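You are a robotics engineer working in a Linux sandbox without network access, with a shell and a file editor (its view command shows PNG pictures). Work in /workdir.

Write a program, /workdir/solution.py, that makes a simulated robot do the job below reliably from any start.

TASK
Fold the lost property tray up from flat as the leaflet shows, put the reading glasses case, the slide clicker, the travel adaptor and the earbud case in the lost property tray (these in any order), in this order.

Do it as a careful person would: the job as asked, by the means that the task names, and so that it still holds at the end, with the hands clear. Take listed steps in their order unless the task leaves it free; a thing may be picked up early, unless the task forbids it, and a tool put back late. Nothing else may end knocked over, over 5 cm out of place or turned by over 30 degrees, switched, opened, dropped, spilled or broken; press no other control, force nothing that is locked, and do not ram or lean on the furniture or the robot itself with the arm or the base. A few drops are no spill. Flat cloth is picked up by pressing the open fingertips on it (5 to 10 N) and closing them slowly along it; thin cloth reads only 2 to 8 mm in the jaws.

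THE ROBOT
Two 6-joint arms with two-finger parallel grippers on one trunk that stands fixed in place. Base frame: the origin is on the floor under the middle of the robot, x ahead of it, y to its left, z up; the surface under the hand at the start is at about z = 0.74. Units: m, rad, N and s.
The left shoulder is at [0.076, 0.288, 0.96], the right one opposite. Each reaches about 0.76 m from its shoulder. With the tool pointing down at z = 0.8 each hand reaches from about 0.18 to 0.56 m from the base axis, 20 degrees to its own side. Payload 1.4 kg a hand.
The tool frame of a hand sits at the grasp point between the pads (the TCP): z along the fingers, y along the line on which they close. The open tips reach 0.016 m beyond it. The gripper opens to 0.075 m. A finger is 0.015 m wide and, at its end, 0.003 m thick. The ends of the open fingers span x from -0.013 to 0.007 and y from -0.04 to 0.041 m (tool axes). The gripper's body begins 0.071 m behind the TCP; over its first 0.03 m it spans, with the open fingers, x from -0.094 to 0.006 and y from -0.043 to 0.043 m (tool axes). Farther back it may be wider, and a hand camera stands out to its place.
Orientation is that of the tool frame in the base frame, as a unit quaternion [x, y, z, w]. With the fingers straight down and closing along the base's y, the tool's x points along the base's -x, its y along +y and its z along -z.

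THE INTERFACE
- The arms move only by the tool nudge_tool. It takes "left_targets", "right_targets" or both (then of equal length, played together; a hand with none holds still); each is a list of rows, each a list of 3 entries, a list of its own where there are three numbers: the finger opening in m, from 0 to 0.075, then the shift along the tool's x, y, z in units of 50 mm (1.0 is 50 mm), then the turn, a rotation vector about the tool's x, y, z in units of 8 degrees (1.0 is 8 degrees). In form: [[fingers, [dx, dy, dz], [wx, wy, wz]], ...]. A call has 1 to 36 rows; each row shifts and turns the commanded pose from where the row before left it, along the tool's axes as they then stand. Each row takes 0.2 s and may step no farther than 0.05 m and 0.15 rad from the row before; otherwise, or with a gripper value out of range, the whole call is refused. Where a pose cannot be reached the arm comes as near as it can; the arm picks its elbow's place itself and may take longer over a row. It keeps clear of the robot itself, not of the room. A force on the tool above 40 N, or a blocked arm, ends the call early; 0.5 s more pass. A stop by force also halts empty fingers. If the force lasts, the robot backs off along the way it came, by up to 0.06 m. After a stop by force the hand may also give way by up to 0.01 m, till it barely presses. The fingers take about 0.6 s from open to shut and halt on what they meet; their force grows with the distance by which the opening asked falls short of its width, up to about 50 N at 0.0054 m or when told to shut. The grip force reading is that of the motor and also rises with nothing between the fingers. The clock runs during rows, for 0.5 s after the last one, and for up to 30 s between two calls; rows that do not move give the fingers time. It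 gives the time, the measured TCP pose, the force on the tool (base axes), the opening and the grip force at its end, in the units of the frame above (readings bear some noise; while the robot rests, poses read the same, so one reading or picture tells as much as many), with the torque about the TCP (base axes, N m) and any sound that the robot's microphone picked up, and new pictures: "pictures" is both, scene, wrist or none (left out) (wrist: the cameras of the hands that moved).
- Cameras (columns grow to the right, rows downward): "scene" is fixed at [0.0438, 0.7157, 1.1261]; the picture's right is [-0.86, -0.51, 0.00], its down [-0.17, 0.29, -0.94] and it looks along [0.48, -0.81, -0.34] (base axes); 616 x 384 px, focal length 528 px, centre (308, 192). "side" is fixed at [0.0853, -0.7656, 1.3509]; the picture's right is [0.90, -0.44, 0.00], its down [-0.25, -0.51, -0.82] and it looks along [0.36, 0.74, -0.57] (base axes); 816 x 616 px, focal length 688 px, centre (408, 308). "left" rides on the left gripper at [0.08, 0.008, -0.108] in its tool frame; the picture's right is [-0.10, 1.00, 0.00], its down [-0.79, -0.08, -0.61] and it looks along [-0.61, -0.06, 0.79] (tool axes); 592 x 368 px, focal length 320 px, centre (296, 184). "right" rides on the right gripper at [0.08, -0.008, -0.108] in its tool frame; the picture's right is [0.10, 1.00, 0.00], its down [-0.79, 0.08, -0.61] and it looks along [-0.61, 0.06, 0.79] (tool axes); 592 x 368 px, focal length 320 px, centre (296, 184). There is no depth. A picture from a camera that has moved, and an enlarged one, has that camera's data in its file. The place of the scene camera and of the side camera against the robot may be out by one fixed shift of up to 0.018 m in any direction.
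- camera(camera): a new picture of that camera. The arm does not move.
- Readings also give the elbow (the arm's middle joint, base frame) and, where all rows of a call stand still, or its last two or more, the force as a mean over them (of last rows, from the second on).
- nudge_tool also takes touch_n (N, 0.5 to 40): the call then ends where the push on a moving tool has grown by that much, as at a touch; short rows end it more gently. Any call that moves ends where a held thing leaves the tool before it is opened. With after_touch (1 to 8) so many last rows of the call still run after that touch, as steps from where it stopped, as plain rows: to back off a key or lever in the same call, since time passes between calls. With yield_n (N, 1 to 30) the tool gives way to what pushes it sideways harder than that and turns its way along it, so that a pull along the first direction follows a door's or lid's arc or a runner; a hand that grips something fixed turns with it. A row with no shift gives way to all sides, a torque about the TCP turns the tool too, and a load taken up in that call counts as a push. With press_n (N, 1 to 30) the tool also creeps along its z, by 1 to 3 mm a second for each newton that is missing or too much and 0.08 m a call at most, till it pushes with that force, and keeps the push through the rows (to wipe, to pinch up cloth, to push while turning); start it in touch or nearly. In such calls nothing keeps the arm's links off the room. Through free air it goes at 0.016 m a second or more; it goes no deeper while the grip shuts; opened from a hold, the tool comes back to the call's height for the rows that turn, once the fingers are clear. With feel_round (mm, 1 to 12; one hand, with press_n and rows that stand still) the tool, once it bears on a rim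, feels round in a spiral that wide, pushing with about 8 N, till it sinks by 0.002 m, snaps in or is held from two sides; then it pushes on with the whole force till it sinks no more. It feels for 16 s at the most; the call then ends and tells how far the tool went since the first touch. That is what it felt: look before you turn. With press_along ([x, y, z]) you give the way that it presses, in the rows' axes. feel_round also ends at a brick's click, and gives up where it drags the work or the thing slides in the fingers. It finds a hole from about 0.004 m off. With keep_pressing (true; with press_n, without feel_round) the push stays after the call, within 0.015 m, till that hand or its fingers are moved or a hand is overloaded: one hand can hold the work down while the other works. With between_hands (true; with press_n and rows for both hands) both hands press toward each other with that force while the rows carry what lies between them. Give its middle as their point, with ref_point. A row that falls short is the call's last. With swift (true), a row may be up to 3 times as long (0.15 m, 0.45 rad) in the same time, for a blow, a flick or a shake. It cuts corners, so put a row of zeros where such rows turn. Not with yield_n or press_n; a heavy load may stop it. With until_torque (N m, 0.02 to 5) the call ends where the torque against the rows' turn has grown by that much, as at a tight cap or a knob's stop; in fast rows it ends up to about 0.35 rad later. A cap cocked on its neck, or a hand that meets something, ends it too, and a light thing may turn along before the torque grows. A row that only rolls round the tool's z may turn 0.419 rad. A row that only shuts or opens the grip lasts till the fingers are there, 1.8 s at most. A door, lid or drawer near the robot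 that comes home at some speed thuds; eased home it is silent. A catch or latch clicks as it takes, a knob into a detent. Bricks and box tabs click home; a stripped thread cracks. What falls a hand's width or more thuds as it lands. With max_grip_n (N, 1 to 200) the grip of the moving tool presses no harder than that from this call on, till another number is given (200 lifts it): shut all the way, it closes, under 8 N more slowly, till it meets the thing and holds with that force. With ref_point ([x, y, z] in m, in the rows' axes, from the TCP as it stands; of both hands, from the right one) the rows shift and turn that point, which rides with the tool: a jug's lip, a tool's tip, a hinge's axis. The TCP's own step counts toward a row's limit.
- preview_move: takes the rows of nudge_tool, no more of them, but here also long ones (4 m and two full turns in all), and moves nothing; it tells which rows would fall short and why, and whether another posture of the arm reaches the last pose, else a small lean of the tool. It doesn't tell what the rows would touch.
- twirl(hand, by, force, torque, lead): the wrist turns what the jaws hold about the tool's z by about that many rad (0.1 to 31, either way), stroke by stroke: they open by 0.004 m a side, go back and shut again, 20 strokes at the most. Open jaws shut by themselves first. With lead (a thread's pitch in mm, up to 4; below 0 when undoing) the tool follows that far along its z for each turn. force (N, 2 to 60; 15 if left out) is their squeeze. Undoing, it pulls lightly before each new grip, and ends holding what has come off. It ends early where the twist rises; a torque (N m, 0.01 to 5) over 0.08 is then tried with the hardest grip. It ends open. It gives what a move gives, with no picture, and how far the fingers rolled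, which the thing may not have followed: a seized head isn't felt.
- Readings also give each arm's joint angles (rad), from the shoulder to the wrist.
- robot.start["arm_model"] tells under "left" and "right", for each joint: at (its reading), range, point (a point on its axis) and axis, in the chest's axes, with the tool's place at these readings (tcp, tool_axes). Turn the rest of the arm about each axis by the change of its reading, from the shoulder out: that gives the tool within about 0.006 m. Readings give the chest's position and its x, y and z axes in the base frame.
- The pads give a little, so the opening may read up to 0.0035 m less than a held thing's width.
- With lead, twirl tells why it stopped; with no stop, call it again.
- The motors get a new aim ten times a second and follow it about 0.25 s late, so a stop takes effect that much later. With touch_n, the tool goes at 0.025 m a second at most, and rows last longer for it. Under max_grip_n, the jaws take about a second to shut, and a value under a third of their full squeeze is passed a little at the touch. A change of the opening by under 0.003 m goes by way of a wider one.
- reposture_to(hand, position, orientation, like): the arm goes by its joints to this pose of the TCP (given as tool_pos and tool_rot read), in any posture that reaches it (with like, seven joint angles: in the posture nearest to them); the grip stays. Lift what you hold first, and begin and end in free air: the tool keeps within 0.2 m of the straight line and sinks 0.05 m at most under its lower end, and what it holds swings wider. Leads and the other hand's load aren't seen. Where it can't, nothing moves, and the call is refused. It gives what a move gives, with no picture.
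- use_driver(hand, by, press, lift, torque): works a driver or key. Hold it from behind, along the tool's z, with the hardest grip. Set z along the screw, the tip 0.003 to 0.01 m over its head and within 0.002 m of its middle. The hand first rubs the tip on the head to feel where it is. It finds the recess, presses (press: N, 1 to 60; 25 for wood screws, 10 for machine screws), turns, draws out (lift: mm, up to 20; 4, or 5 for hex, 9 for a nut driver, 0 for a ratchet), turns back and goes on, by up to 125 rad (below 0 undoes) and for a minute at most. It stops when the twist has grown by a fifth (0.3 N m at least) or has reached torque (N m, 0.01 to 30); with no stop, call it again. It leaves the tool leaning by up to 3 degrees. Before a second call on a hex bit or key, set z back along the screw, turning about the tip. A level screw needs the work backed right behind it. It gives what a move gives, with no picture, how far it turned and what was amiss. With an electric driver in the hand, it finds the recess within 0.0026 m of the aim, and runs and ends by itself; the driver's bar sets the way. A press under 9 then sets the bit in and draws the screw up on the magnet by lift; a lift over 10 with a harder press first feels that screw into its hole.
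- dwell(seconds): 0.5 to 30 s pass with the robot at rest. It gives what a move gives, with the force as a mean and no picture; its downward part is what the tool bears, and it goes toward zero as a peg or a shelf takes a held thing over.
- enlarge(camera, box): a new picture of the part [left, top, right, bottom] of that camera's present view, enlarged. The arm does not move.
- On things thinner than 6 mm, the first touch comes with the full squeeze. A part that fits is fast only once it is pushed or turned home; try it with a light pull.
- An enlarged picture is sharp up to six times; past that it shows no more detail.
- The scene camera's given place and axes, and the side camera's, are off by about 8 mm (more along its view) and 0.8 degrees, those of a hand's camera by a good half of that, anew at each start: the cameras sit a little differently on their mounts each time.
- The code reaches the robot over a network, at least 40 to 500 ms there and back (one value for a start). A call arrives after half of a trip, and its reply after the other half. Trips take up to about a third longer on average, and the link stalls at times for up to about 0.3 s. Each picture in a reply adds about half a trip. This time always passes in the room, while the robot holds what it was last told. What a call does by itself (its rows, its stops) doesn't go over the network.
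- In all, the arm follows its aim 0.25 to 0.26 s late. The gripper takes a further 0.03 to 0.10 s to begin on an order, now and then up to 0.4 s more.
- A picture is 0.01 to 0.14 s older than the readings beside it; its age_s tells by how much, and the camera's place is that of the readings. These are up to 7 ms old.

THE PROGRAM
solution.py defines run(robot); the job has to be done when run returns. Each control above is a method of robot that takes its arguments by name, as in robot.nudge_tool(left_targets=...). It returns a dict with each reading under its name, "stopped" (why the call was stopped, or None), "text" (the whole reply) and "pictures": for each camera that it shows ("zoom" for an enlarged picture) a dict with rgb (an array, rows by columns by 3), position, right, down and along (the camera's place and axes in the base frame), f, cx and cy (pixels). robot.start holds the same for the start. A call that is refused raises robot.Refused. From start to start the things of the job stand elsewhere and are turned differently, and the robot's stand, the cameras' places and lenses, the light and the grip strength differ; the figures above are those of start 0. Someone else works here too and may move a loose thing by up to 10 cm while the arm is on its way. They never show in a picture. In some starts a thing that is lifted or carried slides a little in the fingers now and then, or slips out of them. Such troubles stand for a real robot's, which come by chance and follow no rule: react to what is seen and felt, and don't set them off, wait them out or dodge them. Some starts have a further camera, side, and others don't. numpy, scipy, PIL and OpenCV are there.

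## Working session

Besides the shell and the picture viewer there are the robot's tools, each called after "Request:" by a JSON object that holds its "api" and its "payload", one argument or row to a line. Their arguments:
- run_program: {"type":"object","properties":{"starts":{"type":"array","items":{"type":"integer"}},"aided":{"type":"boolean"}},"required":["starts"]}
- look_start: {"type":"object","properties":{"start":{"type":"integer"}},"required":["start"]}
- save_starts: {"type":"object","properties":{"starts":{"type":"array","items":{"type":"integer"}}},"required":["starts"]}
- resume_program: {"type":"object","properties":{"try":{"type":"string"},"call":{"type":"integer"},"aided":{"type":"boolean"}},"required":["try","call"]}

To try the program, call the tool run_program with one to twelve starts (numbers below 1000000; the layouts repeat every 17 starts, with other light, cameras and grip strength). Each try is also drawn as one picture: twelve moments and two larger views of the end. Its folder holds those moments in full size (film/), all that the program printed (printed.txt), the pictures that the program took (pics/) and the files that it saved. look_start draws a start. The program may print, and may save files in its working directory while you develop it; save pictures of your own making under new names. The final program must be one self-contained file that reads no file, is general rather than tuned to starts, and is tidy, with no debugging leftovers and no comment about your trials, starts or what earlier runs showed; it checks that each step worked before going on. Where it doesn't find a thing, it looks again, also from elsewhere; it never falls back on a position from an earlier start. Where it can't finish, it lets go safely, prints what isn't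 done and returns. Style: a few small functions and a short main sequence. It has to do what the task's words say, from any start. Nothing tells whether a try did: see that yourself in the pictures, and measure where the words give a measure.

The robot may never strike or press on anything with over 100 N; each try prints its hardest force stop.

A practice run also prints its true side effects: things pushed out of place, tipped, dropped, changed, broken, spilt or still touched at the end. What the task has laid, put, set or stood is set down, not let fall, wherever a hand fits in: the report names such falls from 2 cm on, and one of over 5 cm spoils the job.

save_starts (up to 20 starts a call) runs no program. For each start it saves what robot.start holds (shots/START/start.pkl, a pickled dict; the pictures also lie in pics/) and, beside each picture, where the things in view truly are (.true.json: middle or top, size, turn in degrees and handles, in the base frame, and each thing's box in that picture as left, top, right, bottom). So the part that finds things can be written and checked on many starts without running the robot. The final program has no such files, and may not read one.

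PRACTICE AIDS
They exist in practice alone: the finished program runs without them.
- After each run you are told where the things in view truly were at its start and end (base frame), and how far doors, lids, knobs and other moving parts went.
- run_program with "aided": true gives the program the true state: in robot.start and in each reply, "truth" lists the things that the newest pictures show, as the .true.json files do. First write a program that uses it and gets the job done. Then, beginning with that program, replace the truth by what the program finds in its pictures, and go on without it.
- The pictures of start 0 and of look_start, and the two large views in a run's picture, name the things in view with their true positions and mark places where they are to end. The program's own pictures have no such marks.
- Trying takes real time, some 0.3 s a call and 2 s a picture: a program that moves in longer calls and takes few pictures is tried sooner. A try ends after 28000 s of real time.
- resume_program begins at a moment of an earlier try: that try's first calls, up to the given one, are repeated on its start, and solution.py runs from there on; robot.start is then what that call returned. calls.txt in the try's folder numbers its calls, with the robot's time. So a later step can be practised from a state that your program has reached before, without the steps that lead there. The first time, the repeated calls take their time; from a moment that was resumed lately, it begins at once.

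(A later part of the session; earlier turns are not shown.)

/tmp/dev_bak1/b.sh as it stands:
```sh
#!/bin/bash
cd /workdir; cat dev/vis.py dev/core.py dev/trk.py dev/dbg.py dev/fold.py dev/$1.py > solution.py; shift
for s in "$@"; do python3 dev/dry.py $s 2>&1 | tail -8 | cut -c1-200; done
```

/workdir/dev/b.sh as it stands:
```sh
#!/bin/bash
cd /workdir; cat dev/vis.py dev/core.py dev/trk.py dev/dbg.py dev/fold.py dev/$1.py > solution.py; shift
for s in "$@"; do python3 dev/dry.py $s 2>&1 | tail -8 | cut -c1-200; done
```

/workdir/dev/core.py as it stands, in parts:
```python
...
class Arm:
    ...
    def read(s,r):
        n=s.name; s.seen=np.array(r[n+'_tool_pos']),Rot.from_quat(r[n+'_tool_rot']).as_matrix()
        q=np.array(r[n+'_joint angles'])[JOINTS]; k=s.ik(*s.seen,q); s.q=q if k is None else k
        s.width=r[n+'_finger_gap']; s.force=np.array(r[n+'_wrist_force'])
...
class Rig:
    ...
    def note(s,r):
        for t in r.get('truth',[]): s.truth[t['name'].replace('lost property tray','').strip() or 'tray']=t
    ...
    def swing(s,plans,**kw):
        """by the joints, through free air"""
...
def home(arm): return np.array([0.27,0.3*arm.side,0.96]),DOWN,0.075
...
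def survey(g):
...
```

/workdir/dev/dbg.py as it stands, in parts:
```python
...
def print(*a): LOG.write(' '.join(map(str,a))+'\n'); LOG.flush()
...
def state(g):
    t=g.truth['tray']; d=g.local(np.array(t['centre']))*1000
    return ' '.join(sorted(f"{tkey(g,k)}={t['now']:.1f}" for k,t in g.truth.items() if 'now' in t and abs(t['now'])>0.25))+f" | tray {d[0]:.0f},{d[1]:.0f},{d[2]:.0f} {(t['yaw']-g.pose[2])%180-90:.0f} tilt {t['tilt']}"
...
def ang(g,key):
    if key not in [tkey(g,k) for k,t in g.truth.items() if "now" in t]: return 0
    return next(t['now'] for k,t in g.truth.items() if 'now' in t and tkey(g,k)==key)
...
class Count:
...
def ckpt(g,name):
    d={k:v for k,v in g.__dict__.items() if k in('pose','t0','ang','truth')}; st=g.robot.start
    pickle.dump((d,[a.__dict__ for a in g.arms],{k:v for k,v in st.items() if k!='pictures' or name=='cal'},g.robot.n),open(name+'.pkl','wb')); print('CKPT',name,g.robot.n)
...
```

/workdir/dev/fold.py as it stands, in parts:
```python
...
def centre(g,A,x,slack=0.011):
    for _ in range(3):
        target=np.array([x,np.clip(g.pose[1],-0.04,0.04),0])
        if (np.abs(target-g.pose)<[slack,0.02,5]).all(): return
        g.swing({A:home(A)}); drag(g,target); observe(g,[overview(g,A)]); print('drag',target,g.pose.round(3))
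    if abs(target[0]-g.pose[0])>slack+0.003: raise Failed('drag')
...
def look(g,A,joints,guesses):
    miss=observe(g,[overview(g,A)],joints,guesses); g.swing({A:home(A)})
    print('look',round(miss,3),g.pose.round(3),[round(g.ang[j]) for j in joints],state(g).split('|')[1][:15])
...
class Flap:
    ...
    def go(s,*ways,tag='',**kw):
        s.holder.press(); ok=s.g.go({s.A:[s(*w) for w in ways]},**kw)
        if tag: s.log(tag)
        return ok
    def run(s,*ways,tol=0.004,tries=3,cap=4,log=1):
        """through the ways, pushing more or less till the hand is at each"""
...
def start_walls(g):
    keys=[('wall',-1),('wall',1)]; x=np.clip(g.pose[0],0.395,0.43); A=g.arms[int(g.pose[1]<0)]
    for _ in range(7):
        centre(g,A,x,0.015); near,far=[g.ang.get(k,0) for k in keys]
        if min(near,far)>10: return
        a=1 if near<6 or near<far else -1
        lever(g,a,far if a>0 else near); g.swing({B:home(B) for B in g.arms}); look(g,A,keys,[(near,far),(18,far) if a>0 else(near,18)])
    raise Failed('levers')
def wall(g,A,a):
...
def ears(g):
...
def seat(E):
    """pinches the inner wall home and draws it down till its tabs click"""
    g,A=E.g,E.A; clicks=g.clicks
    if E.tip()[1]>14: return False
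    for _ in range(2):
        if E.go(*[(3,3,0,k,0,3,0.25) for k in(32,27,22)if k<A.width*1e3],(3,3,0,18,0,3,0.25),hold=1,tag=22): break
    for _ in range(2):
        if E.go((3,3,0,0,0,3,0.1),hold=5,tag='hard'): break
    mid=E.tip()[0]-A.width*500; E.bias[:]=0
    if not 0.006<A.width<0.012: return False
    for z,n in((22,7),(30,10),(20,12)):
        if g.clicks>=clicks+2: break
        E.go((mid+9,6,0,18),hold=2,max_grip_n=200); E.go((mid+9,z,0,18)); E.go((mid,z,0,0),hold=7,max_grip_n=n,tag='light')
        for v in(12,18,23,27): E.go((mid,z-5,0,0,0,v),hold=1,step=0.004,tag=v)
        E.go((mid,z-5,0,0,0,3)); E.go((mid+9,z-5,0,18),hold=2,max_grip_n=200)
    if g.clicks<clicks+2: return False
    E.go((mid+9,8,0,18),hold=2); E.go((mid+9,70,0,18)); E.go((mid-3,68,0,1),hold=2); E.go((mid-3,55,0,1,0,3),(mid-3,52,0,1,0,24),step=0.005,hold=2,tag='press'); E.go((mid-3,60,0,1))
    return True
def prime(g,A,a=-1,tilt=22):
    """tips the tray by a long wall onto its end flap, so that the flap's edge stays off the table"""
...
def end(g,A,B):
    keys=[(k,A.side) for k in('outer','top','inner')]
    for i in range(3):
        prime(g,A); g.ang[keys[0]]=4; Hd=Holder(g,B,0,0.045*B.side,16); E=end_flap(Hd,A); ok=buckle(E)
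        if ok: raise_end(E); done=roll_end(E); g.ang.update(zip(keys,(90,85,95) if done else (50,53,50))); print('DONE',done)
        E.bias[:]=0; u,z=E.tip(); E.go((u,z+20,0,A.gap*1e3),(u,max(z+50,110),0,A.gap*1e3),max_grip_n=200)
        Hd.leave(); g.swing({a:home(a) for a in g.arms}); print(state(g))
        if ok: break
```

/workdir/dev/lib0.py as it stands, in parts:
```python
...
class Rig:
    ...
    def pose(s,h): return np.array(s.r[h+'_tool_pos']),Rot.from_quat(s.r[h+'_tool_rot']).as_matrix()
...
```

```bash
cd /workdir; cat dev/vis.py dev/trk.py dev/dbg.py dev/e43.py dev/e47.py dev/e48.py dev/dry.py dev/t3.py dev/t6.py
```

```text
import numpy as np, cv2
from scipy.spatial.transform import Rotation as Rot
from scipy.ndimage import map_coordinates
def rv(v): return cv2.Rodrigues(np.array(v,float))[0]
def Rz(a): return rv([0,0,np.radians(a)])
TABLE=0.74; HALF=0.0015
def tray_panels():
    """name: (parent, hinge point, hinge axis, outline); flat blank, x across, y along, in m"""
    P={'floor':(None,(0,0),(0,0,1),[(76.5,-123.3),(76.5,123.3),(-76.5,123.3),(-76.5,-123.3)])}
    for a in(1,-1):
        P['wall',a]=('floor',(76.5*a,0),(0,-a,0),[(76.5*a,-120),(129.3*a,-120),(129.3*a,120),(76.5*a,120)])
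        P['outer',a]=('floor',(0,123.3*a),(a,0,0),[(77.5,123.3*a),(77.5,176.3*a),(-77.5,176.3*a),(-77.5,123.3*a)])
        P['top',a]=(('outer',a),(0,176.3*a),(a,0,0),[(73.5,176.3*a),(73.3,183*a),(-73.3,183*a),(-73.5,176.3*a)])
        P['inner',a]=(('top',a),(0,183*a),(a,0,0),[(x,y*a) for x,y in[(73.3,183),(70.2,233),(55,233),(54,236),(28,236),(27,233),(-27,233),(-28,236),(-54,236),(-55,233),(-70.2,233),(-73.3,183)]])
        for b in(1,-1):
            P['ear',a,b]=(('wall',a),(0,119.9*b),(b,0,0),[(x*a,y*b) for x,y in[(79.5,120),(127.5,120),(123.7,167),(111,191.3),(82.8,191.3),(79.5,188)]])
    out={}
    for k,(par,h,ax,poly) in P.items():
        poly=np.array(poly)/1000
        if cv2.contourArea(poly.astype(np.float32),True)<0: poly=poly[::-1]
        out[k]=(par,np.array([h[0]/1000,h[1]/1000,0]),np.array(ax,float),np.c_[poly,np.zeros(len(poly))])
    return out
PANELS=tray_panels(); NAMES=list(PANELS)
def edge_samples(step=0.005):
    S=[]
    for i,k in enumerate(NAMES):
        poly=PANELS[k][3]
        for p,q in zip(poly,np.roll(poly,-1,0)):
            L=np.linalg.norm(q-p); n=int(L/step); t=(q-p)/L
            for s in(np.arange(n)+.5)/max(n,1): S.append([i,*(p+s*(q-p)),*t,t[1],-t[0],0])
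    S+=[[0,0.0402*a,0.1165*b,0,1,0,0,0,1,0] for a in(1,-1) for b in(1,-1)]
    S=np.array(S); return S[:,0].astype(int),S[:,1:4],S[:,4:7],S[:,7:10]
SI,SP,ST,SN=edge_samples()
def frames(pose,ang):
    F={'floor':(Rz(pose[2]),np.array([pose[0],pose[1],TABLE+HALF]))}
    for k in NAMES[1:]:
        par,h,ax,_=PANELS[k]; R,t=F[par]; r=rv(ax*np.radians(ang.get(k,0)))
        F[k]=(R@r,t+R@(h-r@h))
    return np.array([F[k][0] for k in NAMES]),np.array([F[k][1] for k in NAMES])
def cam_of(pic): return np.array(pic['position']),np.array([pic['right'],pic['down'],pic['along']]).T
def proj(pic,cam,P):
    d=(P-cam[0])@cam[1]; z=np.maximum(d[...,2:],0.01)
    return d[...,:2]/z*pic['f']+[pic['cx']-.5,pic['cy']-.5]
def tints(rgb):
    im=cv2.GaussianBlur(rgb.astype(np.float32),(0,0),0.7)+3; L=np.log(im)
    return L[...,0]-L[...,1],L[...,1]-L[...,2],im.max(2)
def card_tint(rgb):
    rg,gb,v=tints(rgb); w=(v>90)&(rg+gb<0.42)&(rg+gb>0.05)
    return np.array([0.16,0.22])+((np.median(rg[w]),np.median(gb[w])) if w.sum()>2000 else (0.05,0.2))
def classify(pic):
    if 'cls' not in pic:
        known=getattr(pic.get('arm'),'tint',None); rg,gb,v=tints(pic['rgb']); t=card_tint(pic['rgb']) if known is None else known
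        rg,gb=rg-t[0],gb-t[1]; low=-0.08 if known is None else -0.05
        card=(rg>low)&(rg<0.18)&(rg+gb>-0.18)&(gb>-0.14)&(v>42); back=~card&(rg<low)&(v>62)
        if known is not None: back=(back|(v<42))&~pic['arm'].blind
        pic['cls']=card,back,np.log(pic['rgb'].astype(np.float32).sum(2)+30),rg
    return pic['cls']
def cover(pic,cam,Rs,ts,first=0):
    H,W=pic['rgb'].shape[:2]; m=np.zeros((H,W),np.uint8)
    for k,R,t in list(zip(NAMES,Rs,ts))[first:]:
        for s in(-HALF,0,HALF):
            cv2.fillPoly(m,[np.clip(proj(pic,cam,(PANELS[k][3]+[0,0,s])@R.T+t)*16,-3e5,3e5).round().astype(np.int32)],1,shift=4)
    return m
def points(Rs,ts,idx,side): return np.einsum('nij,nj->ni',Rs[SI[idx]],SP[idx]+side[:,None]*[0,0,HALF])+ts[SI[idx]]
def match(pic,cam,Rs,ts,reach):
    """silhouette samples of the model and where the picture has them"""
    card,table,lum,_=classify(pic); H,W=card.shape; idx=np.arange(len(SI)); one=np.ones(len(SI))
    a,b=proj(pic,cam,points(Rs,ts,idx,one)),proj(pic,cam,points(Rs,ts,idx,-one))
    P=points(Rs,ts,idx,0*one); m=proj(pic,cam,P)
    t=proj(pic,cam,P+0.002*np.einsum('nij,nj->ni',Rs[SI],ST))-m; o=proj(pic,cam,P+0.002*np.einsum('nij,nj->ni',Rs[SI],SN))-m
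    n=np.c_[t[:,1],-t[:,0]]/(np.linalg.norm(t,axis=1)[:,None]+1e-9); n*=np.sign((n*o).sum(1))[:,None]
    side=np.sign(((a-b)*n).sum(1)); uv=np.where(side[:,None]>0,a,b)
    ok=(uv>2).all(1)&(uv[:,0]<W-3)&(uv[:,1]<H-3)&(((P-cam[0])@cam[1])[:,2]>0.04)
    cov=cover(pic,cam,Rs,ts)
    for d in(2.5,5): ok&=map_coordinates(cov,(uv+d*n).T[::-1],order=0)==0
    idx,uv,n,side=idx[ok],uv[ok],n[ok],side[ok]
    w=max(3,reach//3); s=np.arange(-reach-w-3,reach+w+3); g=(uv[:,None]+s[None,:,None]*n[:,None]).transpose(2,0,1)[::-1]
    C,T=[np.cumsum(map_coordinates(x.astype(np.float32),g,order=0),1) for x in(card,table)]
    j=np.arange(w+3,len(s)-w-3)
    inn=(C[:,j-2]-C[:,j-2-w])/w; out=(T[:,j+w]-T[:,j])/w
    sc=np.minimum(inn,out)+0.2*(inn+out)-0.25*(T[:,j]-T[:,j-2])/2-0.15*np.abs(s[j])/reach
    best=sc.argmax(1); r=np.arange(len(idx)); good=np.minimum(inn,out)[r,best]>0.6
    fine=s[j[best]][:,None]+np.arange(-3,3.6,0.5)
    Lp=map_coordinates(lum,(uv[:,None]+fine[...,None]*n[:,None]).transpose(2,0,1)[::-1],order=1,mode='nearest')
    gr=np.maximum(np.diff(Lp,axis=1)*np.sign(Lp[:,-1:]-Lp[:,:1]+0.1),0)**3+1e-12; d=(gr*(fine[:,1:]-0.25)).sum(1)/gr.sum(1)
    found=[idx[good],side[good],(uv+d[:,None]*n)[good],n[good]]
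    return (*map(np.concatenate,zip(found,*slots(pic,cam,Rs,ts,reach))),len(idx))
def slots(pic,cam,Rs,ts,reach):
    """where the picture has the floor's slots"""
    card,back,_,rg=classify(pic); H,W=card.shape; hidden=cover(pic,cam,Rs,ts,1); r=min(reach+2,20)
    for i in range(len(SI)-4,len(SI)):
        box=lambda x,y:proj(pic,cam,(SP[i]+np.array([(x,y,HALF),(-x,y,HALF),(-x,-y,HALF),(x,-y,HALF)]))@Rs[0].T+ts[0])
        inner,outer=box(0.0157,0.0022),box(0.021,0.0045); lo=np.floor(outer.min(0)).astype(int); hi=np.ceil(outer.max(0)).astype(int)+1; mid=inner.mean(0)
        if (lo<r).any() or (hi>[W-r,H-r]).any() or map_coordinates(hidden,inner.T[::-1],order=0).any(): continue
        masks=[cv2.resize(cv2.fillPoly(np.zeros(4*(hi-lo)[::-1],np.float32),[((q-lo+0.375)*4).round().astype(np.int32)],1),None,fx=0.25,fy=0.25,interpolation=cv2.INTER_AREA) for q in(inner,outer)]
        if masks[0].sum()<20: continue
        ring=masks[1]-masks[0]; part=np.s_[lo[1]-r:hi[1]+r,lo[0]-r:hi[0]+r]
        score=cv2.matchTemplate(np.clip(-rg[part],0,0.16).astype(np.float32),masks[0]/masks[0].sum()-ring/ring.sum(),cv2.TM_CCORR)
        score*=cv2.matchTemplate(card[part].astype(np.float32),ring/ring.sum(),cv2.TM_CCORR)>0.6
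        if score.max()<0.04: continue
        w=np.maximum(score-0.85*score.max(),0); at=mid-r+[(w*k).sum()/w.sum() for k in np.indices(w.shape)[::-1]]
        yield np.full(8,i),np.ones(8),np.tile(at,(8,1)),np.tile(np.eye(2),(4,1))
def fit(pics,model,x0,sigma,reaches=(40,25,12,6,4),mean=None,extra=lambda x:np.zeros(0)):
    """model(x) -> (Rs, ts, cams)"""
    x=np.array(x0,float); mean=x.copy() if mean is None else mean; sigma=np.array(sigma,float)
    for reach in reaches:
        Rs,ts,cams=model(x); M=[match(p,c,Rs,ts,reach) for p,c in zip(pics,cams)]
        def res(x):
            Rs,ts,cams=model(x)
            return np.concatenate([((proj(p,c,points(Rs,ts,m[0],m[1]))-m[2])*m[3]).sum(1) for p,c,m in zip(pics,cams,M)])
        r=res(x); Jm=np.array([(res(x+0.01*sigma*e)-r)/0.01 for e in np.eye(len(x))]).T
        re=extra(x); Je=np.array([(extra(x+0.01*sigma*e)-re)/0.01 for e in np.eye(len(x))]).T
        d=np.zeros(len(x)); k=max(0.8,reach/6)
        for it in range(8):
            e=r+Jm@d; w=1/(1+(e/(k*(3 if it<2 else 1)))**2)/(2*k)**2
            A=Jm.T@(w[:,None]*Jm)+Je.T@Je+np.eye(len(x)); d=-np.linalg.solve(A,Jm.T@(w*r)+Je.T@re+(x-mean)/sigma)
        x=x+d*sigma
    e=res(x); return x,dict(n=len(e),inl=int((np.abs(e)<1.5).sum()),tot=sum(m[4] for m in M),rms=float(np.median(np.abs(e))) if len(e) else 9,sd=np.sqrt(np.diag(np.linalg.inv(A)))*sigma,M=M,A=A)
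def draw(pic,cam,Rs,ts,M=None):
    im=np.clip(pic['rgb'][...,::-1]*1.3,0,255).astype(np.uint8).copy()
    for k,R,t in zip(NAMES,Rs,ts):
        cv2.polylines(im,[np.clip(proj(pic,cam,PANELS[k][3]@R.T+t)*16,-3e5,3e5).round().astype(np.int32)],True,(0,255,0),1,cv2.LINE_AA,shift=4)
    if M is not None:
        for p in M[2]: cv2.circle(im,tuple(p.round().astype(int)),1,(0,0,255),-1)
    return im
def agreement(pics,cams,Rs,ts):
    """card pixels that the model explains, and pixels that speak against it"""
    yes=no=0
    for pic,cam in zip(pics,cams):
        card,table=classify(pic)[:2]; m=cover(pic,cam,Rs,ts); near=cv2.dilate(m,np.ones((31,31),np.uint8))>0; m=m>0
        yes+=(card&m).sum(); no+=(table&m).sum()+(card&near&~m).sum()
    return yes,no
def refit(pics,pose,ang,joints,spread,reaches):
    """fits the tray's pose and its creases to hand pictures; the last picture fixes the frame"""
    loose=[c for c in NAMES[1:] if c not in joints and (ang.get(c,0)>5 or c[0]=='ear' and ang.get(('wall',c[1]),0)>55)]
    free=[*joints,*loose]; n=len(free); k=len(pics); base=[hand_cam(p,p['err']) for p in pics]
    folds=lambda x:{**ang,**dict(zip(free,x[3:]))}
    def model(x):
        cams=[]
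        for ((t,_),(c,C)),e in zip(base,x[3+n:].reshape(k,6)): r=rv(e[3:]); cams.append((t+e[:3]+r@(c-t),r@C))
        return (*frames(x[:3],folds(x)),cams)
    sd=np.r_[.015,.015,4,[spread]*len(joints),[4]*len(loose),[.006,.006,.005,.02,.02,.02]*(k-1),.0003,.0003,.004,.02,.02,.004]
    x,info=fit(pics,model,np.r_[pose,[ang.get(c,0) for c in free],np.zeros(6*k)],sd,reaches)
    Rs,ts,cams=model(x); yes,no=agreement(pics,cams,Rs,ts)
    return no/(yes+1),x[:3],folds(x),info,(Rs,ts,cams),x
def refine(pics,pose,ang,joints=(),guesses=((),),spread=12,reaches=(30,18,9,4)):
    return min((refit(pics,pose,{**ang,**dict(zip(joints,k))},joints,spread,reaches) for k in guesses),key=lambda r:r[0])
import pickle
from PIL import Image
np.set_printoptions(precision=4,suppress=True,linewidth=200)
LOG=open('log.txt','w')
def print(*a): LOG.write(' '.join(map(str,a))+'\n'); LOG.flush()
def tkey(g,k):
    flip=(g.truth['tray']['yaw']-g.pose[2])%360>180; w=k.split()
    a={'back':'N','front':'F'} if not flip else {'back':'F','front':'N'}; b={'right':'L','left':'R'} if not flip else {'right':'R','left':'L'}
    if w[-1]=='ear': return 'e'+a[w[1]]+b[w[0]]
    if len(w)==2: return a[w[0]]
    return {'outer':'o','wall':'t','inner':'i'}[w[1]]+b[w[0]]
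def state(g):
    t=g.truth['tray']; d=g.local(np.array(t['centre']))*1000
    return ' '.join(sorted(f"{tkey(g,k)}={t['now']:.1f}" for k,t in g.truth.items() if 'now' in t and abs(t['now'])>0.25))+f" | tray {d[0]:.0f},{d[1]:.0f},{d[2]:.0f} {(t['yaw']-g.pose[2])%180-90:.0f} tilt {t['tilt']}"
def show(g,a,tag='',off=(0,0,0.016)):
    p,R=a.true(); f=lambda p,R:(g.local(p+R@np.array(off))*1000).round(0).astype(int)
    print(tag,a.name[0],'tip',f(p,R),'aim',f(*a.goal),'gap',round(a.width*1000),'|',state(g))
def zoom(g,P,half,name,cam='scene'):
    c=g.robot.start['pictures'][cam]; H,W=c['rgb'].shape[:2]; u,v=proj(c,cam_of(c),np.array(P)); w=half*c['f']/((P-c['position'])@c['along']); h=w*H/W
    r=g.robot.enlarge(camera=cam,box=[int(max(0,u-w)),int(max(0,v-h)),int(min(W,u+w)),int(min(H,v+h))]); g.note(r)
    Image.fromarray(r['pictures']['zoom']['rgb']).save(f'z{len(ZN):02d}_{name}.png'); ZN.append(1)
def snap(g,a,name):
    pic=g.shot(a); Image.fromarray(pic['rgb']).save(f'z{len(ZN):02d}_{name}.png'); ZN.append(1); return pic
ZN=[]
def keep(pic): return {k:(v.name if k=='arm' else v) for k,v in pic.items() if k!='cls'}
def sh(g,A,t):
    p,R=A.true(); print(t,[(g.local(p+R@[0,k*A.width/2,0.016])*1000).round().astype(int).tolist() for k in(1,-1)],round(A.width*1e3,1),g.r[A.name+'_grip_force'],(Rz(-g.pose[2])@A.force).round().astype(int),state(g))
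def ang(g,key):
    if key not in [tkey(g,k) for k,t in g.truth.items() if "now" in t]: return 0
    return next(t['now'] for k,t in g.truth.items() if 'now' in t and tkey(g,k)==key)
def brief(g,A,key):
    f=Rz(-g.pose[2])@A.force
    return f"{ang(g,key):.0f}°/{A.width*1e3:.0f}mm/{g.r[A.name+'_grip_force']:.0f}N/({f[0]:.0f},{f[1]:.0f},{f[2]:.0f})"
SHOTS=[]
def peek(g,A,tag):
    "aided stand-in for the camera: keeps the picture and the truth"
    return
    k=keep(pic); k.update(tag=tag,err=A.err,pose=g.pose.copy(),ang={tkey(g,n):t['now'] for n,t in g.truth.items() if 'now' in t}); SHOTS.append(k)
    pickle.dump(SHOTS,open('shots.pkl','wb'))
def tipzoom(g,A,name):
    r=g.robot.enlarge(camera=A.name,box=[166,60,426,222]); g.note(r)
    Image.fromarray(r['pictures']['zoom']['rgb']).save(f'z{len(ZN):02d}_{name}.png'); ZN.append(1)
class Count:
    def __init__(s,robot): s.robot=robot; s.n=0; s.start=robot.start; s.Refused=robot.Refused
    def __getattr__(s,k):
        def f(**kw): s.n+=1; return getattr(s.robot,k)(**kw)
        return f
def ckpt(g,name):
    d={k:v for k,v in g.__dict__.items() if k in('pose','t0','ang','truth')}; st=g.robot.start
    pickle.dump((d,[a.__dict__ for a in g.arms],{k:v for k,v in st.items() if k!='pictures' or name=='cal'},g.robot.n),open(name+'.pkl','wb')); print('CKPT',name,g.robot.n)
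CAL='/workdir/runs/041_start4/cal.pkl'
def resume(robot,path):
    if robot.start['time_s']<1:
        g=Rig(Count(robot)); d,arms=pickle.load(open(path,'rb'))[:2]; g.__dict__.update(d); g.swing({a:home(a) for a in g.arms}); return g
    d,arms,st,*n=pickle.load(open(path,'rb')); robot=Count(robot); robot.n=n[0] if n else 13; now=robot.start; robot.start=dict(st,pictures=pickle.load(open(CAL,'rb'))[2]['pictures']); g=Rig(robot); g.__dict__.update(d)
    for a,k in zip(g.arms,arms): a.__dict__.update(k); a.read(now)
    return g
def keepshots(g,pics):
    SHOTS.append(([keep(p) for p in pics],g.pose.copy(),dict(g.ang),{tkey(g,n):t['now'] for n,t in g.truth.items() if 'now' in t})); pickle.dump(SHOTS,open('shots.pkl','wb'))
import inspect
def where(): return '<'.join(f'{f.function}:{f.lineno}' for f in inspect.stack()[2:] if f.function not in('go','swing','play','follow','run','<module>','run_path') and 'solution' in f.filename)[:40]
def truepose(g):
    g.note(g.robot.camera(camera='scene')); t=g.truth['tray']; return np.array([*t['centre'][:2],t['yaw']])
def run(robot):
    g=Rig(Count(robot)); survey(g); L,R=g.arms; ckpt(g,'cal')
    try:
        start_walls(g); ckpt(g,'lever'); A=L if g.pose[1]>0 else R
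        for a in(1,-1): wall(g,A,a)
        g.swing({A:home(A)}); ckpt(g,'walls'); ears(g); print(state(g)); ckpt(g,'ears')
        global PEEK; PEEK=1
        for A,B in((L,R),(R,L)):
            H=Holder(g,B,0,0.045*B.side,16); E=end_flap(H,A)
            for _ in range(3):
                if lift_end(E): roll_end(E); break
                E.bias[:]=0; u,z=E.tip(); E.go((u,z+20,4,60),(u,z+50,4,60))
            H.leave(); g.swing({a:home(a) for a in g.arms}); print(state(g))
    except (Unreachable,Failed) as e: print(e)
def run(robot):
    g=resume(robot,'/workdir/runs/090_start11/ears.pkl'); L,R=g.arms
    global PEEK
    try:
        PEEK=1
        for A,B in((L,R),(R,L)): end(g,A,B)
        ckpt(g,'ends')
    except (Unreachable,Failed) as e: print(e)
def run(robot):
    g=resume(robot,'/workdir/runs/093_start11/floorl.pkl'); A,B=g.arms
    H=Holder.__new__(Holder); H.g,H.B=g,B; E=end_flap(H,A); E.hinge,E.dz,E.bias,H.load=pickle.load(open('/workdir/runs/093_start11/El.pkl','rb')); E.pitch=10
    def S(t): g.note(g.robot.camera(camera='scene')); print(t,np.round(E.tip()),round(A.width*1e3,1),g.r['left_grip_force'],[ang(g,k) for k in E.ks],state(g).split('|')[1])
    E.go(*[(3,3,0,k,0,3,0.25) for k in(32,27,22)],hold=1); S(22)
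    E.go((3,3,0,0,0,3,0.1),hold=6,max_grip_n=35); S('hard'); mid=E.tip()[0]-A.width*500; E.bias[:]=0
    for z,n in((22,7),(32,10),(40,14),(25,25)):
        E.go((mid+9,6,0,18),hold=2,max_grip_n=200); E.go((mid+9,z,0,18)); S('up'); E.go((mid,z,0,0),hold=8,max_grip_n=n); S(f'pinch{n}')
        for v in(10,16,22): E.go((mid,z-5,0,0,0,v),hold=1,step=0.004); S(v)
        E.go((mid+9,z-5,0,18,0,3),hold=2,max_grip_n=200); S('open')
        E.go((mid+9,70,0,18)); E.go((mid-2,68,0,1),hold=2); E.go((mid-2,56,0,1,0,3),(mid-2,54,0,1,0,22),step=0.005,hold=2); S('press')
        E.go((mid,70,0,1),(mid+12,70,0,24),(mid+12,40,0,24))
        if ang(g,'tL')>80: break
    E.go((mid+12,90,0,24)); S('off')
"""kinematic dry run of solution.py: python3 dev/dry.py START"""
import sys,json,glob,pickle,os; sys.path.insert(0,'/workdir/dev')
from kin import *
class Fake:
    class Refused(Exception): pass
    def __init__(s,n):
        s.start=pickle.load(open(f'/workdir/shots/{n}/start.pkl','rb')); T={}
        for f in glob.glob(f'/workdir/shots/{n}/pics/*.true.json'):
            for t in json.load(open(f))['things']: T[t['name']]=t
        s.start['truth']=list(T.values()); s.r=dict(s.start); s.n=0; s.dmin=(9,0)
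        s.P={h:(np.array(s.r[h+'_tool_pos']),Rot.from_quat(s.r[h+'_tool_rot']).as_matrix()) for h in('left','right')}
        s.q={h:np.array(s.r[h+'_joint angles'])[J] for h in s.P}
    def nudge_tool(s,**kw):
        s.n+=1; bad=[]; n=max(len(kw.get(h+'_targets',[])) for h in s.P); dmin=9
        for i in range(n):
            for h in s.P:
                if h+'_targets' not in kw: continue
                g,d,w=kw[h+'_targets'][i]; p,R=s.P[h]
                p=p+R@np.array(d)*0.05; R=R@rv(np.array(w)*np.radians(8)); s.P[h]=p,R
                if np.any(d) or np.any(w):
                    s.q[h],e,m=ik(h,p,R,s.q[h])
                    if e>1e-3 or m<0.03: bad.append((h,i,round(e,3),round(m,2),s.q[h].round(2).tolist()))
                s.r[h+'_tool_pos']=list(p); s.r[h+'_tool_rot']=list(Rot.from_matrix(R).as_quat()); s.r[h+'_finger_gap']=max(g,0.002)
                s.r[h+'_joint angles']=list(np.insert(s.q[h],2,0))
            A=[]
            for h in s.P:
                p,R,P,_=fk(h,s.q[h],True)
                loc=np.array([[0,0,0],[-0.02,0,-0.07],[-0.07,0,-0.07],[-0.044,0,-0.11],[-0.044,0,-0.16],[0.08,0,-0.108]])
                A.append((np.vstack([p+loc@R.T,P[3],P[4]]),np.array([0.01,0.045,0.045,0.035,0.04,0.02,0.05,0.05])))
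            D=np.linalg.norm(A[0][0][:,None]-A[1][0][None],axis=2)-A[0][1][:,None]-A[1][1][None]; dmin=min(dmin,D.min())
        if bad: print('call',s.n,'REACH',bad[0],len(bad))
        s.dmin=min(s.dmin,(round(float(dmin),3),s.n))
        s.r['text']=''; s.r['stopped']=None; return dict(s.r,pictures={k:dict(v) for k,v in s.start['pictures'].items()})
    def __getattr__(s,k):
        def f(**kw):
            s.n+=1; r=dict(s.r); r['pictures']=dict(s.start['pictures'],zoom=s.start['pictures']['scene']); r['text']=''; return r
        return f
src=open('/workdir/solution.py').read(); os.makedirs('/tmp/dry',exist_ok=True); os.chdir('/tmp/dry')
G={}; exec(src,G); G['calibrate']=lambda g,p:None; _t=G['Arm'].true; G['Arm'].true=lambda s:s.goal if hasattr(s,'goal') else _t(s); G['keepshots']=lambda *a:0; G['refine']=lambda pics,pose,ang,joints=(),*a,**k:(0.01,pose,{**ang,**{j:ang.get(j,0)+20 for j in joints}}); F=Fake(int(sys.argv[1])); G['run'](F); print('dry done; closest',F.dmin,'calls',F.n,*[l for l in open('log.txt') if 'NEAR' in l or 'reach' in l][:6])
exec(open('/workdir/dev/t2.py').read().split('for psi in')[0])
np.set_printoptions(precision=2,suppress=True); L,R=g.arms; print(L.lo,L.hi)
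g.pose=np.array([0.42,0,0.]); P=Edge(g,L,(0.0765,0.095),(1,0),'')
for w in(P(0.014,0.07,-2.4,0.075),P(0.014,0.03,-2.4,0.075),P(0.014,0.003,-2.4,0.075,down=24,M=-0.7)): print(L.joints(w[0],w[1],L.at,-9,w[3]))
P=Edge(g,L,(-0.0765,0.095),(-1,0),'')
for r in(30,38,42,46): w=P(0.003,0.003,r,0,0.002,14,0.7); print(r,L.joints(w[0],w[1],L.at,-9,w[3]))
import json
def items(n):
    T={}
    for f in glob.glob(f'/workdir/shots/{n}/pics/*.true.json'):
        for t in json.load(open(f))['things']: T[t['name']]=t
    return T
def outline(t):
    a,b=np.array(t['size'][:2])/2; s=np.linspace(-1,1,9); Q=np.r_[np.c_[a*s,0*s+b],np.c_[a*s,0*s-b],np.c_[0*s+a,b*s],np.c_[0*s-a,b*s]]
    return Q@Rz(t['yaw'])[:2,:2].T+t['centre'][:2]
poly=np.array([(129,120),(124,167),(111,191),(73,191),(70,236)])/1e3; poly=np.r_[poly,poly[::-1]*[-1,1]]; poly=np.r_[poly,poly[::-1]*[1,-1]]
def clear(pose,Q):
    B=(poly@Rz(pose[2])[:2,:2].T+pose[:2]).astype(np.float32); return min(-cv2.pointPolygonTest(B,(float(q[0]),float(q[1])),True) for q in Q)
if __name__=='__main__':
  for n in range(17):
    T=items(n); t=T['lost property tray']; p=np.r_[t['centre'][:2],t['yaw']%180-90]; s=1 if p[1]+0.003*p[2]>0 else -1
    q=np.array([np.clip(p[0],0.38,0.415),s*np.clip(s*p[1],0.03,0.07),s*np.clip(s*p[2],0,8)])
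    out=[]
    for k,v in T.items():
        if 'tray' in k: continue
        Q=outline(v); c0=clear(p,Q); c=min(clear(p+(q-p)*f,Q) for f in np.linspace(0,1,9))
        if c<0.03: out.append(f'{k.split()[0]} {c0*1e3:.0f}->{c*1e3:.0f}')
    print(n,p,q,len([k for k in T if 'tray' not in k]),out)
__name__='x'; exec(open('/workdir/dev/vis.py').read()); import glob,json; src=open('/workdir/dev/t3.py').read(); exec(src[src.index('def items'):])
for n in range(17):
    T=items(n); t=T['lost property tray']; p=np.r_[t['centre'][:2],t['yaw']%180-90]; q=np.array([0.385,np.clip(p[1],-0.05,0.05),0]); out=[]
    for k,v in T.items():
        if 'tray' in k: continue
        Q=outline(v); c=min(clear(p+(q-p)*f,Q) for f in np.linspace(0,1,9)); l=np.array(v['centre'][:2])-q[:2]
        out.append(f"{k.split()[0][:3]}({v['centre'][0]:.2f},{v['centre'][1]:.2f},{v['yaw']:.0f}){c*1e3:.0f}")
    print(n,p.round(2).tolist(),*sorted(out))
```

```bash
cd /workdir; nproc; free -g | head -2; python3 - <<'E'
import re
s=open('dev/fold.py').read()
s=s.replace("""    for i in range(3):
        prime(g,A); g.ang[keys[0]]=4;""","""    for i in range(3):
        look(g,A,keys[:1],[(0,),(8,)]); centre(g,A,0.4,0.025)
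        prime(g,A); g.ang[keys[0]]=4;""")
s=s.replace("E.go((mid-3,68,0,1),hold=2); E.go((mid-3,55,0,1,0,3),(mid-3,52,0,1,0,24),step=0.005,hold=2,tag='press'); E.go((mid-3,60,0,1))","E.go((mid-3,68,0,1),hold=2); E.go((mid-3,55,0,1,0,3),step=0.005,hold=1,tag='ontop'); E.go((mid-3,52,0,1,0,12),hold=1,tag='p12'); E.go((mid-3,52,0,1,0,22),step=0.005,hold=2,tag='press'); E.go((mid-3,60,0,1))")
s=s.replace("for v in(12,18,23,27): E.go((mid,z-5,0,0,0,v),hold=1,step=0.004,tag=v)","for v in(12,18,23,27):\n            if g.clicks<clicks+2: E.go((mid,z-5,0,0,0,v),hold=1,step=0.004,tag=v)")
open('dev/fold.py','w').write(s)
open('dev/e49.py','w').write('''def run(robot):
    g=Rig(Count(robot)); survey(g); L,R=g.arms; ckpt(g,'cal')
    try:
        start_walls(g); ckpt(g,'lever'); A=L if g.pose[1]>0 else R
        for a in(1,-1): wall(g,A,a)
        g.swing({A:home(A)}); ckpt(g,'walls'); ears(g); print(state(g)); ckpt(g,'ears')
        for A,B in((L,R),(R,L)): end(g,A,B); ckpt(g,'end'+A.name[0])
    except (Unreachable,Failed) as e: print(e)
    g.note(g.robot.camera(camera='scene')); print('FINAL',state(g),g.r['time_s'])
''')
E
dev/b.sh e49 4 6 12; python3 dev/t6.py
```

```text
2
               total        used        free      shared  buff/cache   available
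Mem:               3           0           3           0           0           3
dry done; closest (0.04, 32) calls 233
dry done; closest (0.04, 108) calls 237
call 34 REACH ('left', 0, np.float64(0.0), np.float64(0.01), [0.57, 1.27, 0.24, 1.52, 1.06, -0.95]) 1
dry done; closest (0.038, 34) calls 236 NEAR  [ 1. -0.  0.  2.  4. -1.]
 NEAR  [ 1. -0.  0.  2.  4. -1.]
 NEAR  [ 1. -1.  0.  3.  4. -2.]
 NEAR  [ 1. -1.  0.  3.  5. -2.]
 NEAR  [ 2. -1.  1.  4.  6. -2.]

0 [0.44, -0.13, -10.0] ear(0.32,0.28,-13)64 rea(0.51,0.19,59)7 sli(0.69,-0.33,-48)110 tra(0.38,-0.40,-49)9
1 [0.39, -0.07, 19.0] ear(0.56,0.30,137)136 rea(0.35,0.26,164)11 sli(0.45,-0.34,89)9 tra(0.39,-0.46,119)107
2 [0.32, 0.03, -22.0] ear(0.24,0.23,-131)0 rea(0.38,0.40,-54)67 sli(0.53,-0.23,-57)42 tra(0.41,-0.38,124)128
3 [0.38, -0.02, 17.0] ear(0.29,0.28,-68)39 rea(0.57,0.29,-27)71 sli(0.44,-0.31,-66)25 tra(0.34,-0.36,-133)66
4 [0.4, -0.0, 7.0] ear(0.29,0.31,23)59 rea(0.44,0.33,-54)35 sli(0.43,-0.48,120)207 tra(0.31,-0.35,-102)92
5 [0.52, -0.03, -21.0] ear(0.36,0.22,-16)-24 rea(0.49,0.34,-113)67 sli(0.53,-0.33,32)14 tra(0.38,-0.29,-9)-4
6 [0.43, 0.12, -20.0] ear(0.33,0.38,48)43 rea(0.57,0.42,-70)43 sli(0.60,-0.18,-5)79 tra(0.46,-0.31,-87)98
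7 [0.38, -0.05, 14.0] ear(0.22,0.22,-16)25 rea(0.58,0.21,-90)48 sli(0.36,-0.38,137)43 tra(0.31,-0.50,-142)175
8 [0.41, -0.04, -17.0] ear(0.32,0.35,34)117 rea(0.44,0.47,-33)198 sli(0.55,-0.24,-83)0 tra(0.30,-0.33,-121)36
9 [0.34, 0.12, 15.0] ear(0.25,0.46,92)75 rea(0.37,0.54,-35)105 sli(0.34,-0.37,92)168 tra(0.50,-0.25,161)48
10 [0.41, -0.13, -6.0] ear(0.41,0.22,-129)-6 rea(0.66,0.29,169)152 sli(0.44,-0.42,-132)7 tra(0.34,-0.48,-158)82
11 [0.37, 0.01, 16.0] ear(0.22,0.30,58)47 rea(0.39,0.39,-175)74 sli(0.33,-0.40,-16)109 tra(0.24,-0.32,21)86
12 [0.48, -0.04, 1.0] ear(0.40,0.29,146)64 rea(0.54,0.36,128)111 sli(0.39,-0.47,-13)133 tra(0.44,-0.35,31)36
13 [0.4, -0.04, -9.0] ear(0.57,0.22,41)49 rea(0.55,0.39,-72)155 sli(0.45,-0.44,-103)128 tra(0.39,-0.33,-71)20
14 [0.35, -0.08, -2.0] ear(0.22,0.34,172)139 rea(0.43,0.28,42)31 sli(0.26,-0.42,-127)76 tra(0.33,-0.53,-86)180
15 [0.45, -0.06, 23.0] ear(0.47,0.30,50)79 rea(0.62,0.31,116)136 sli(0.52,-0.47,116)145 tra(0.44,-0.36,-74)28
16 [0.33, 0.04, -2.0] ear(0.24,0.39,-98)83 rea(0.37,0.38,9)37 sli(0.57,-0.26,104)84 tra(0.30,-0.32,51)87
```

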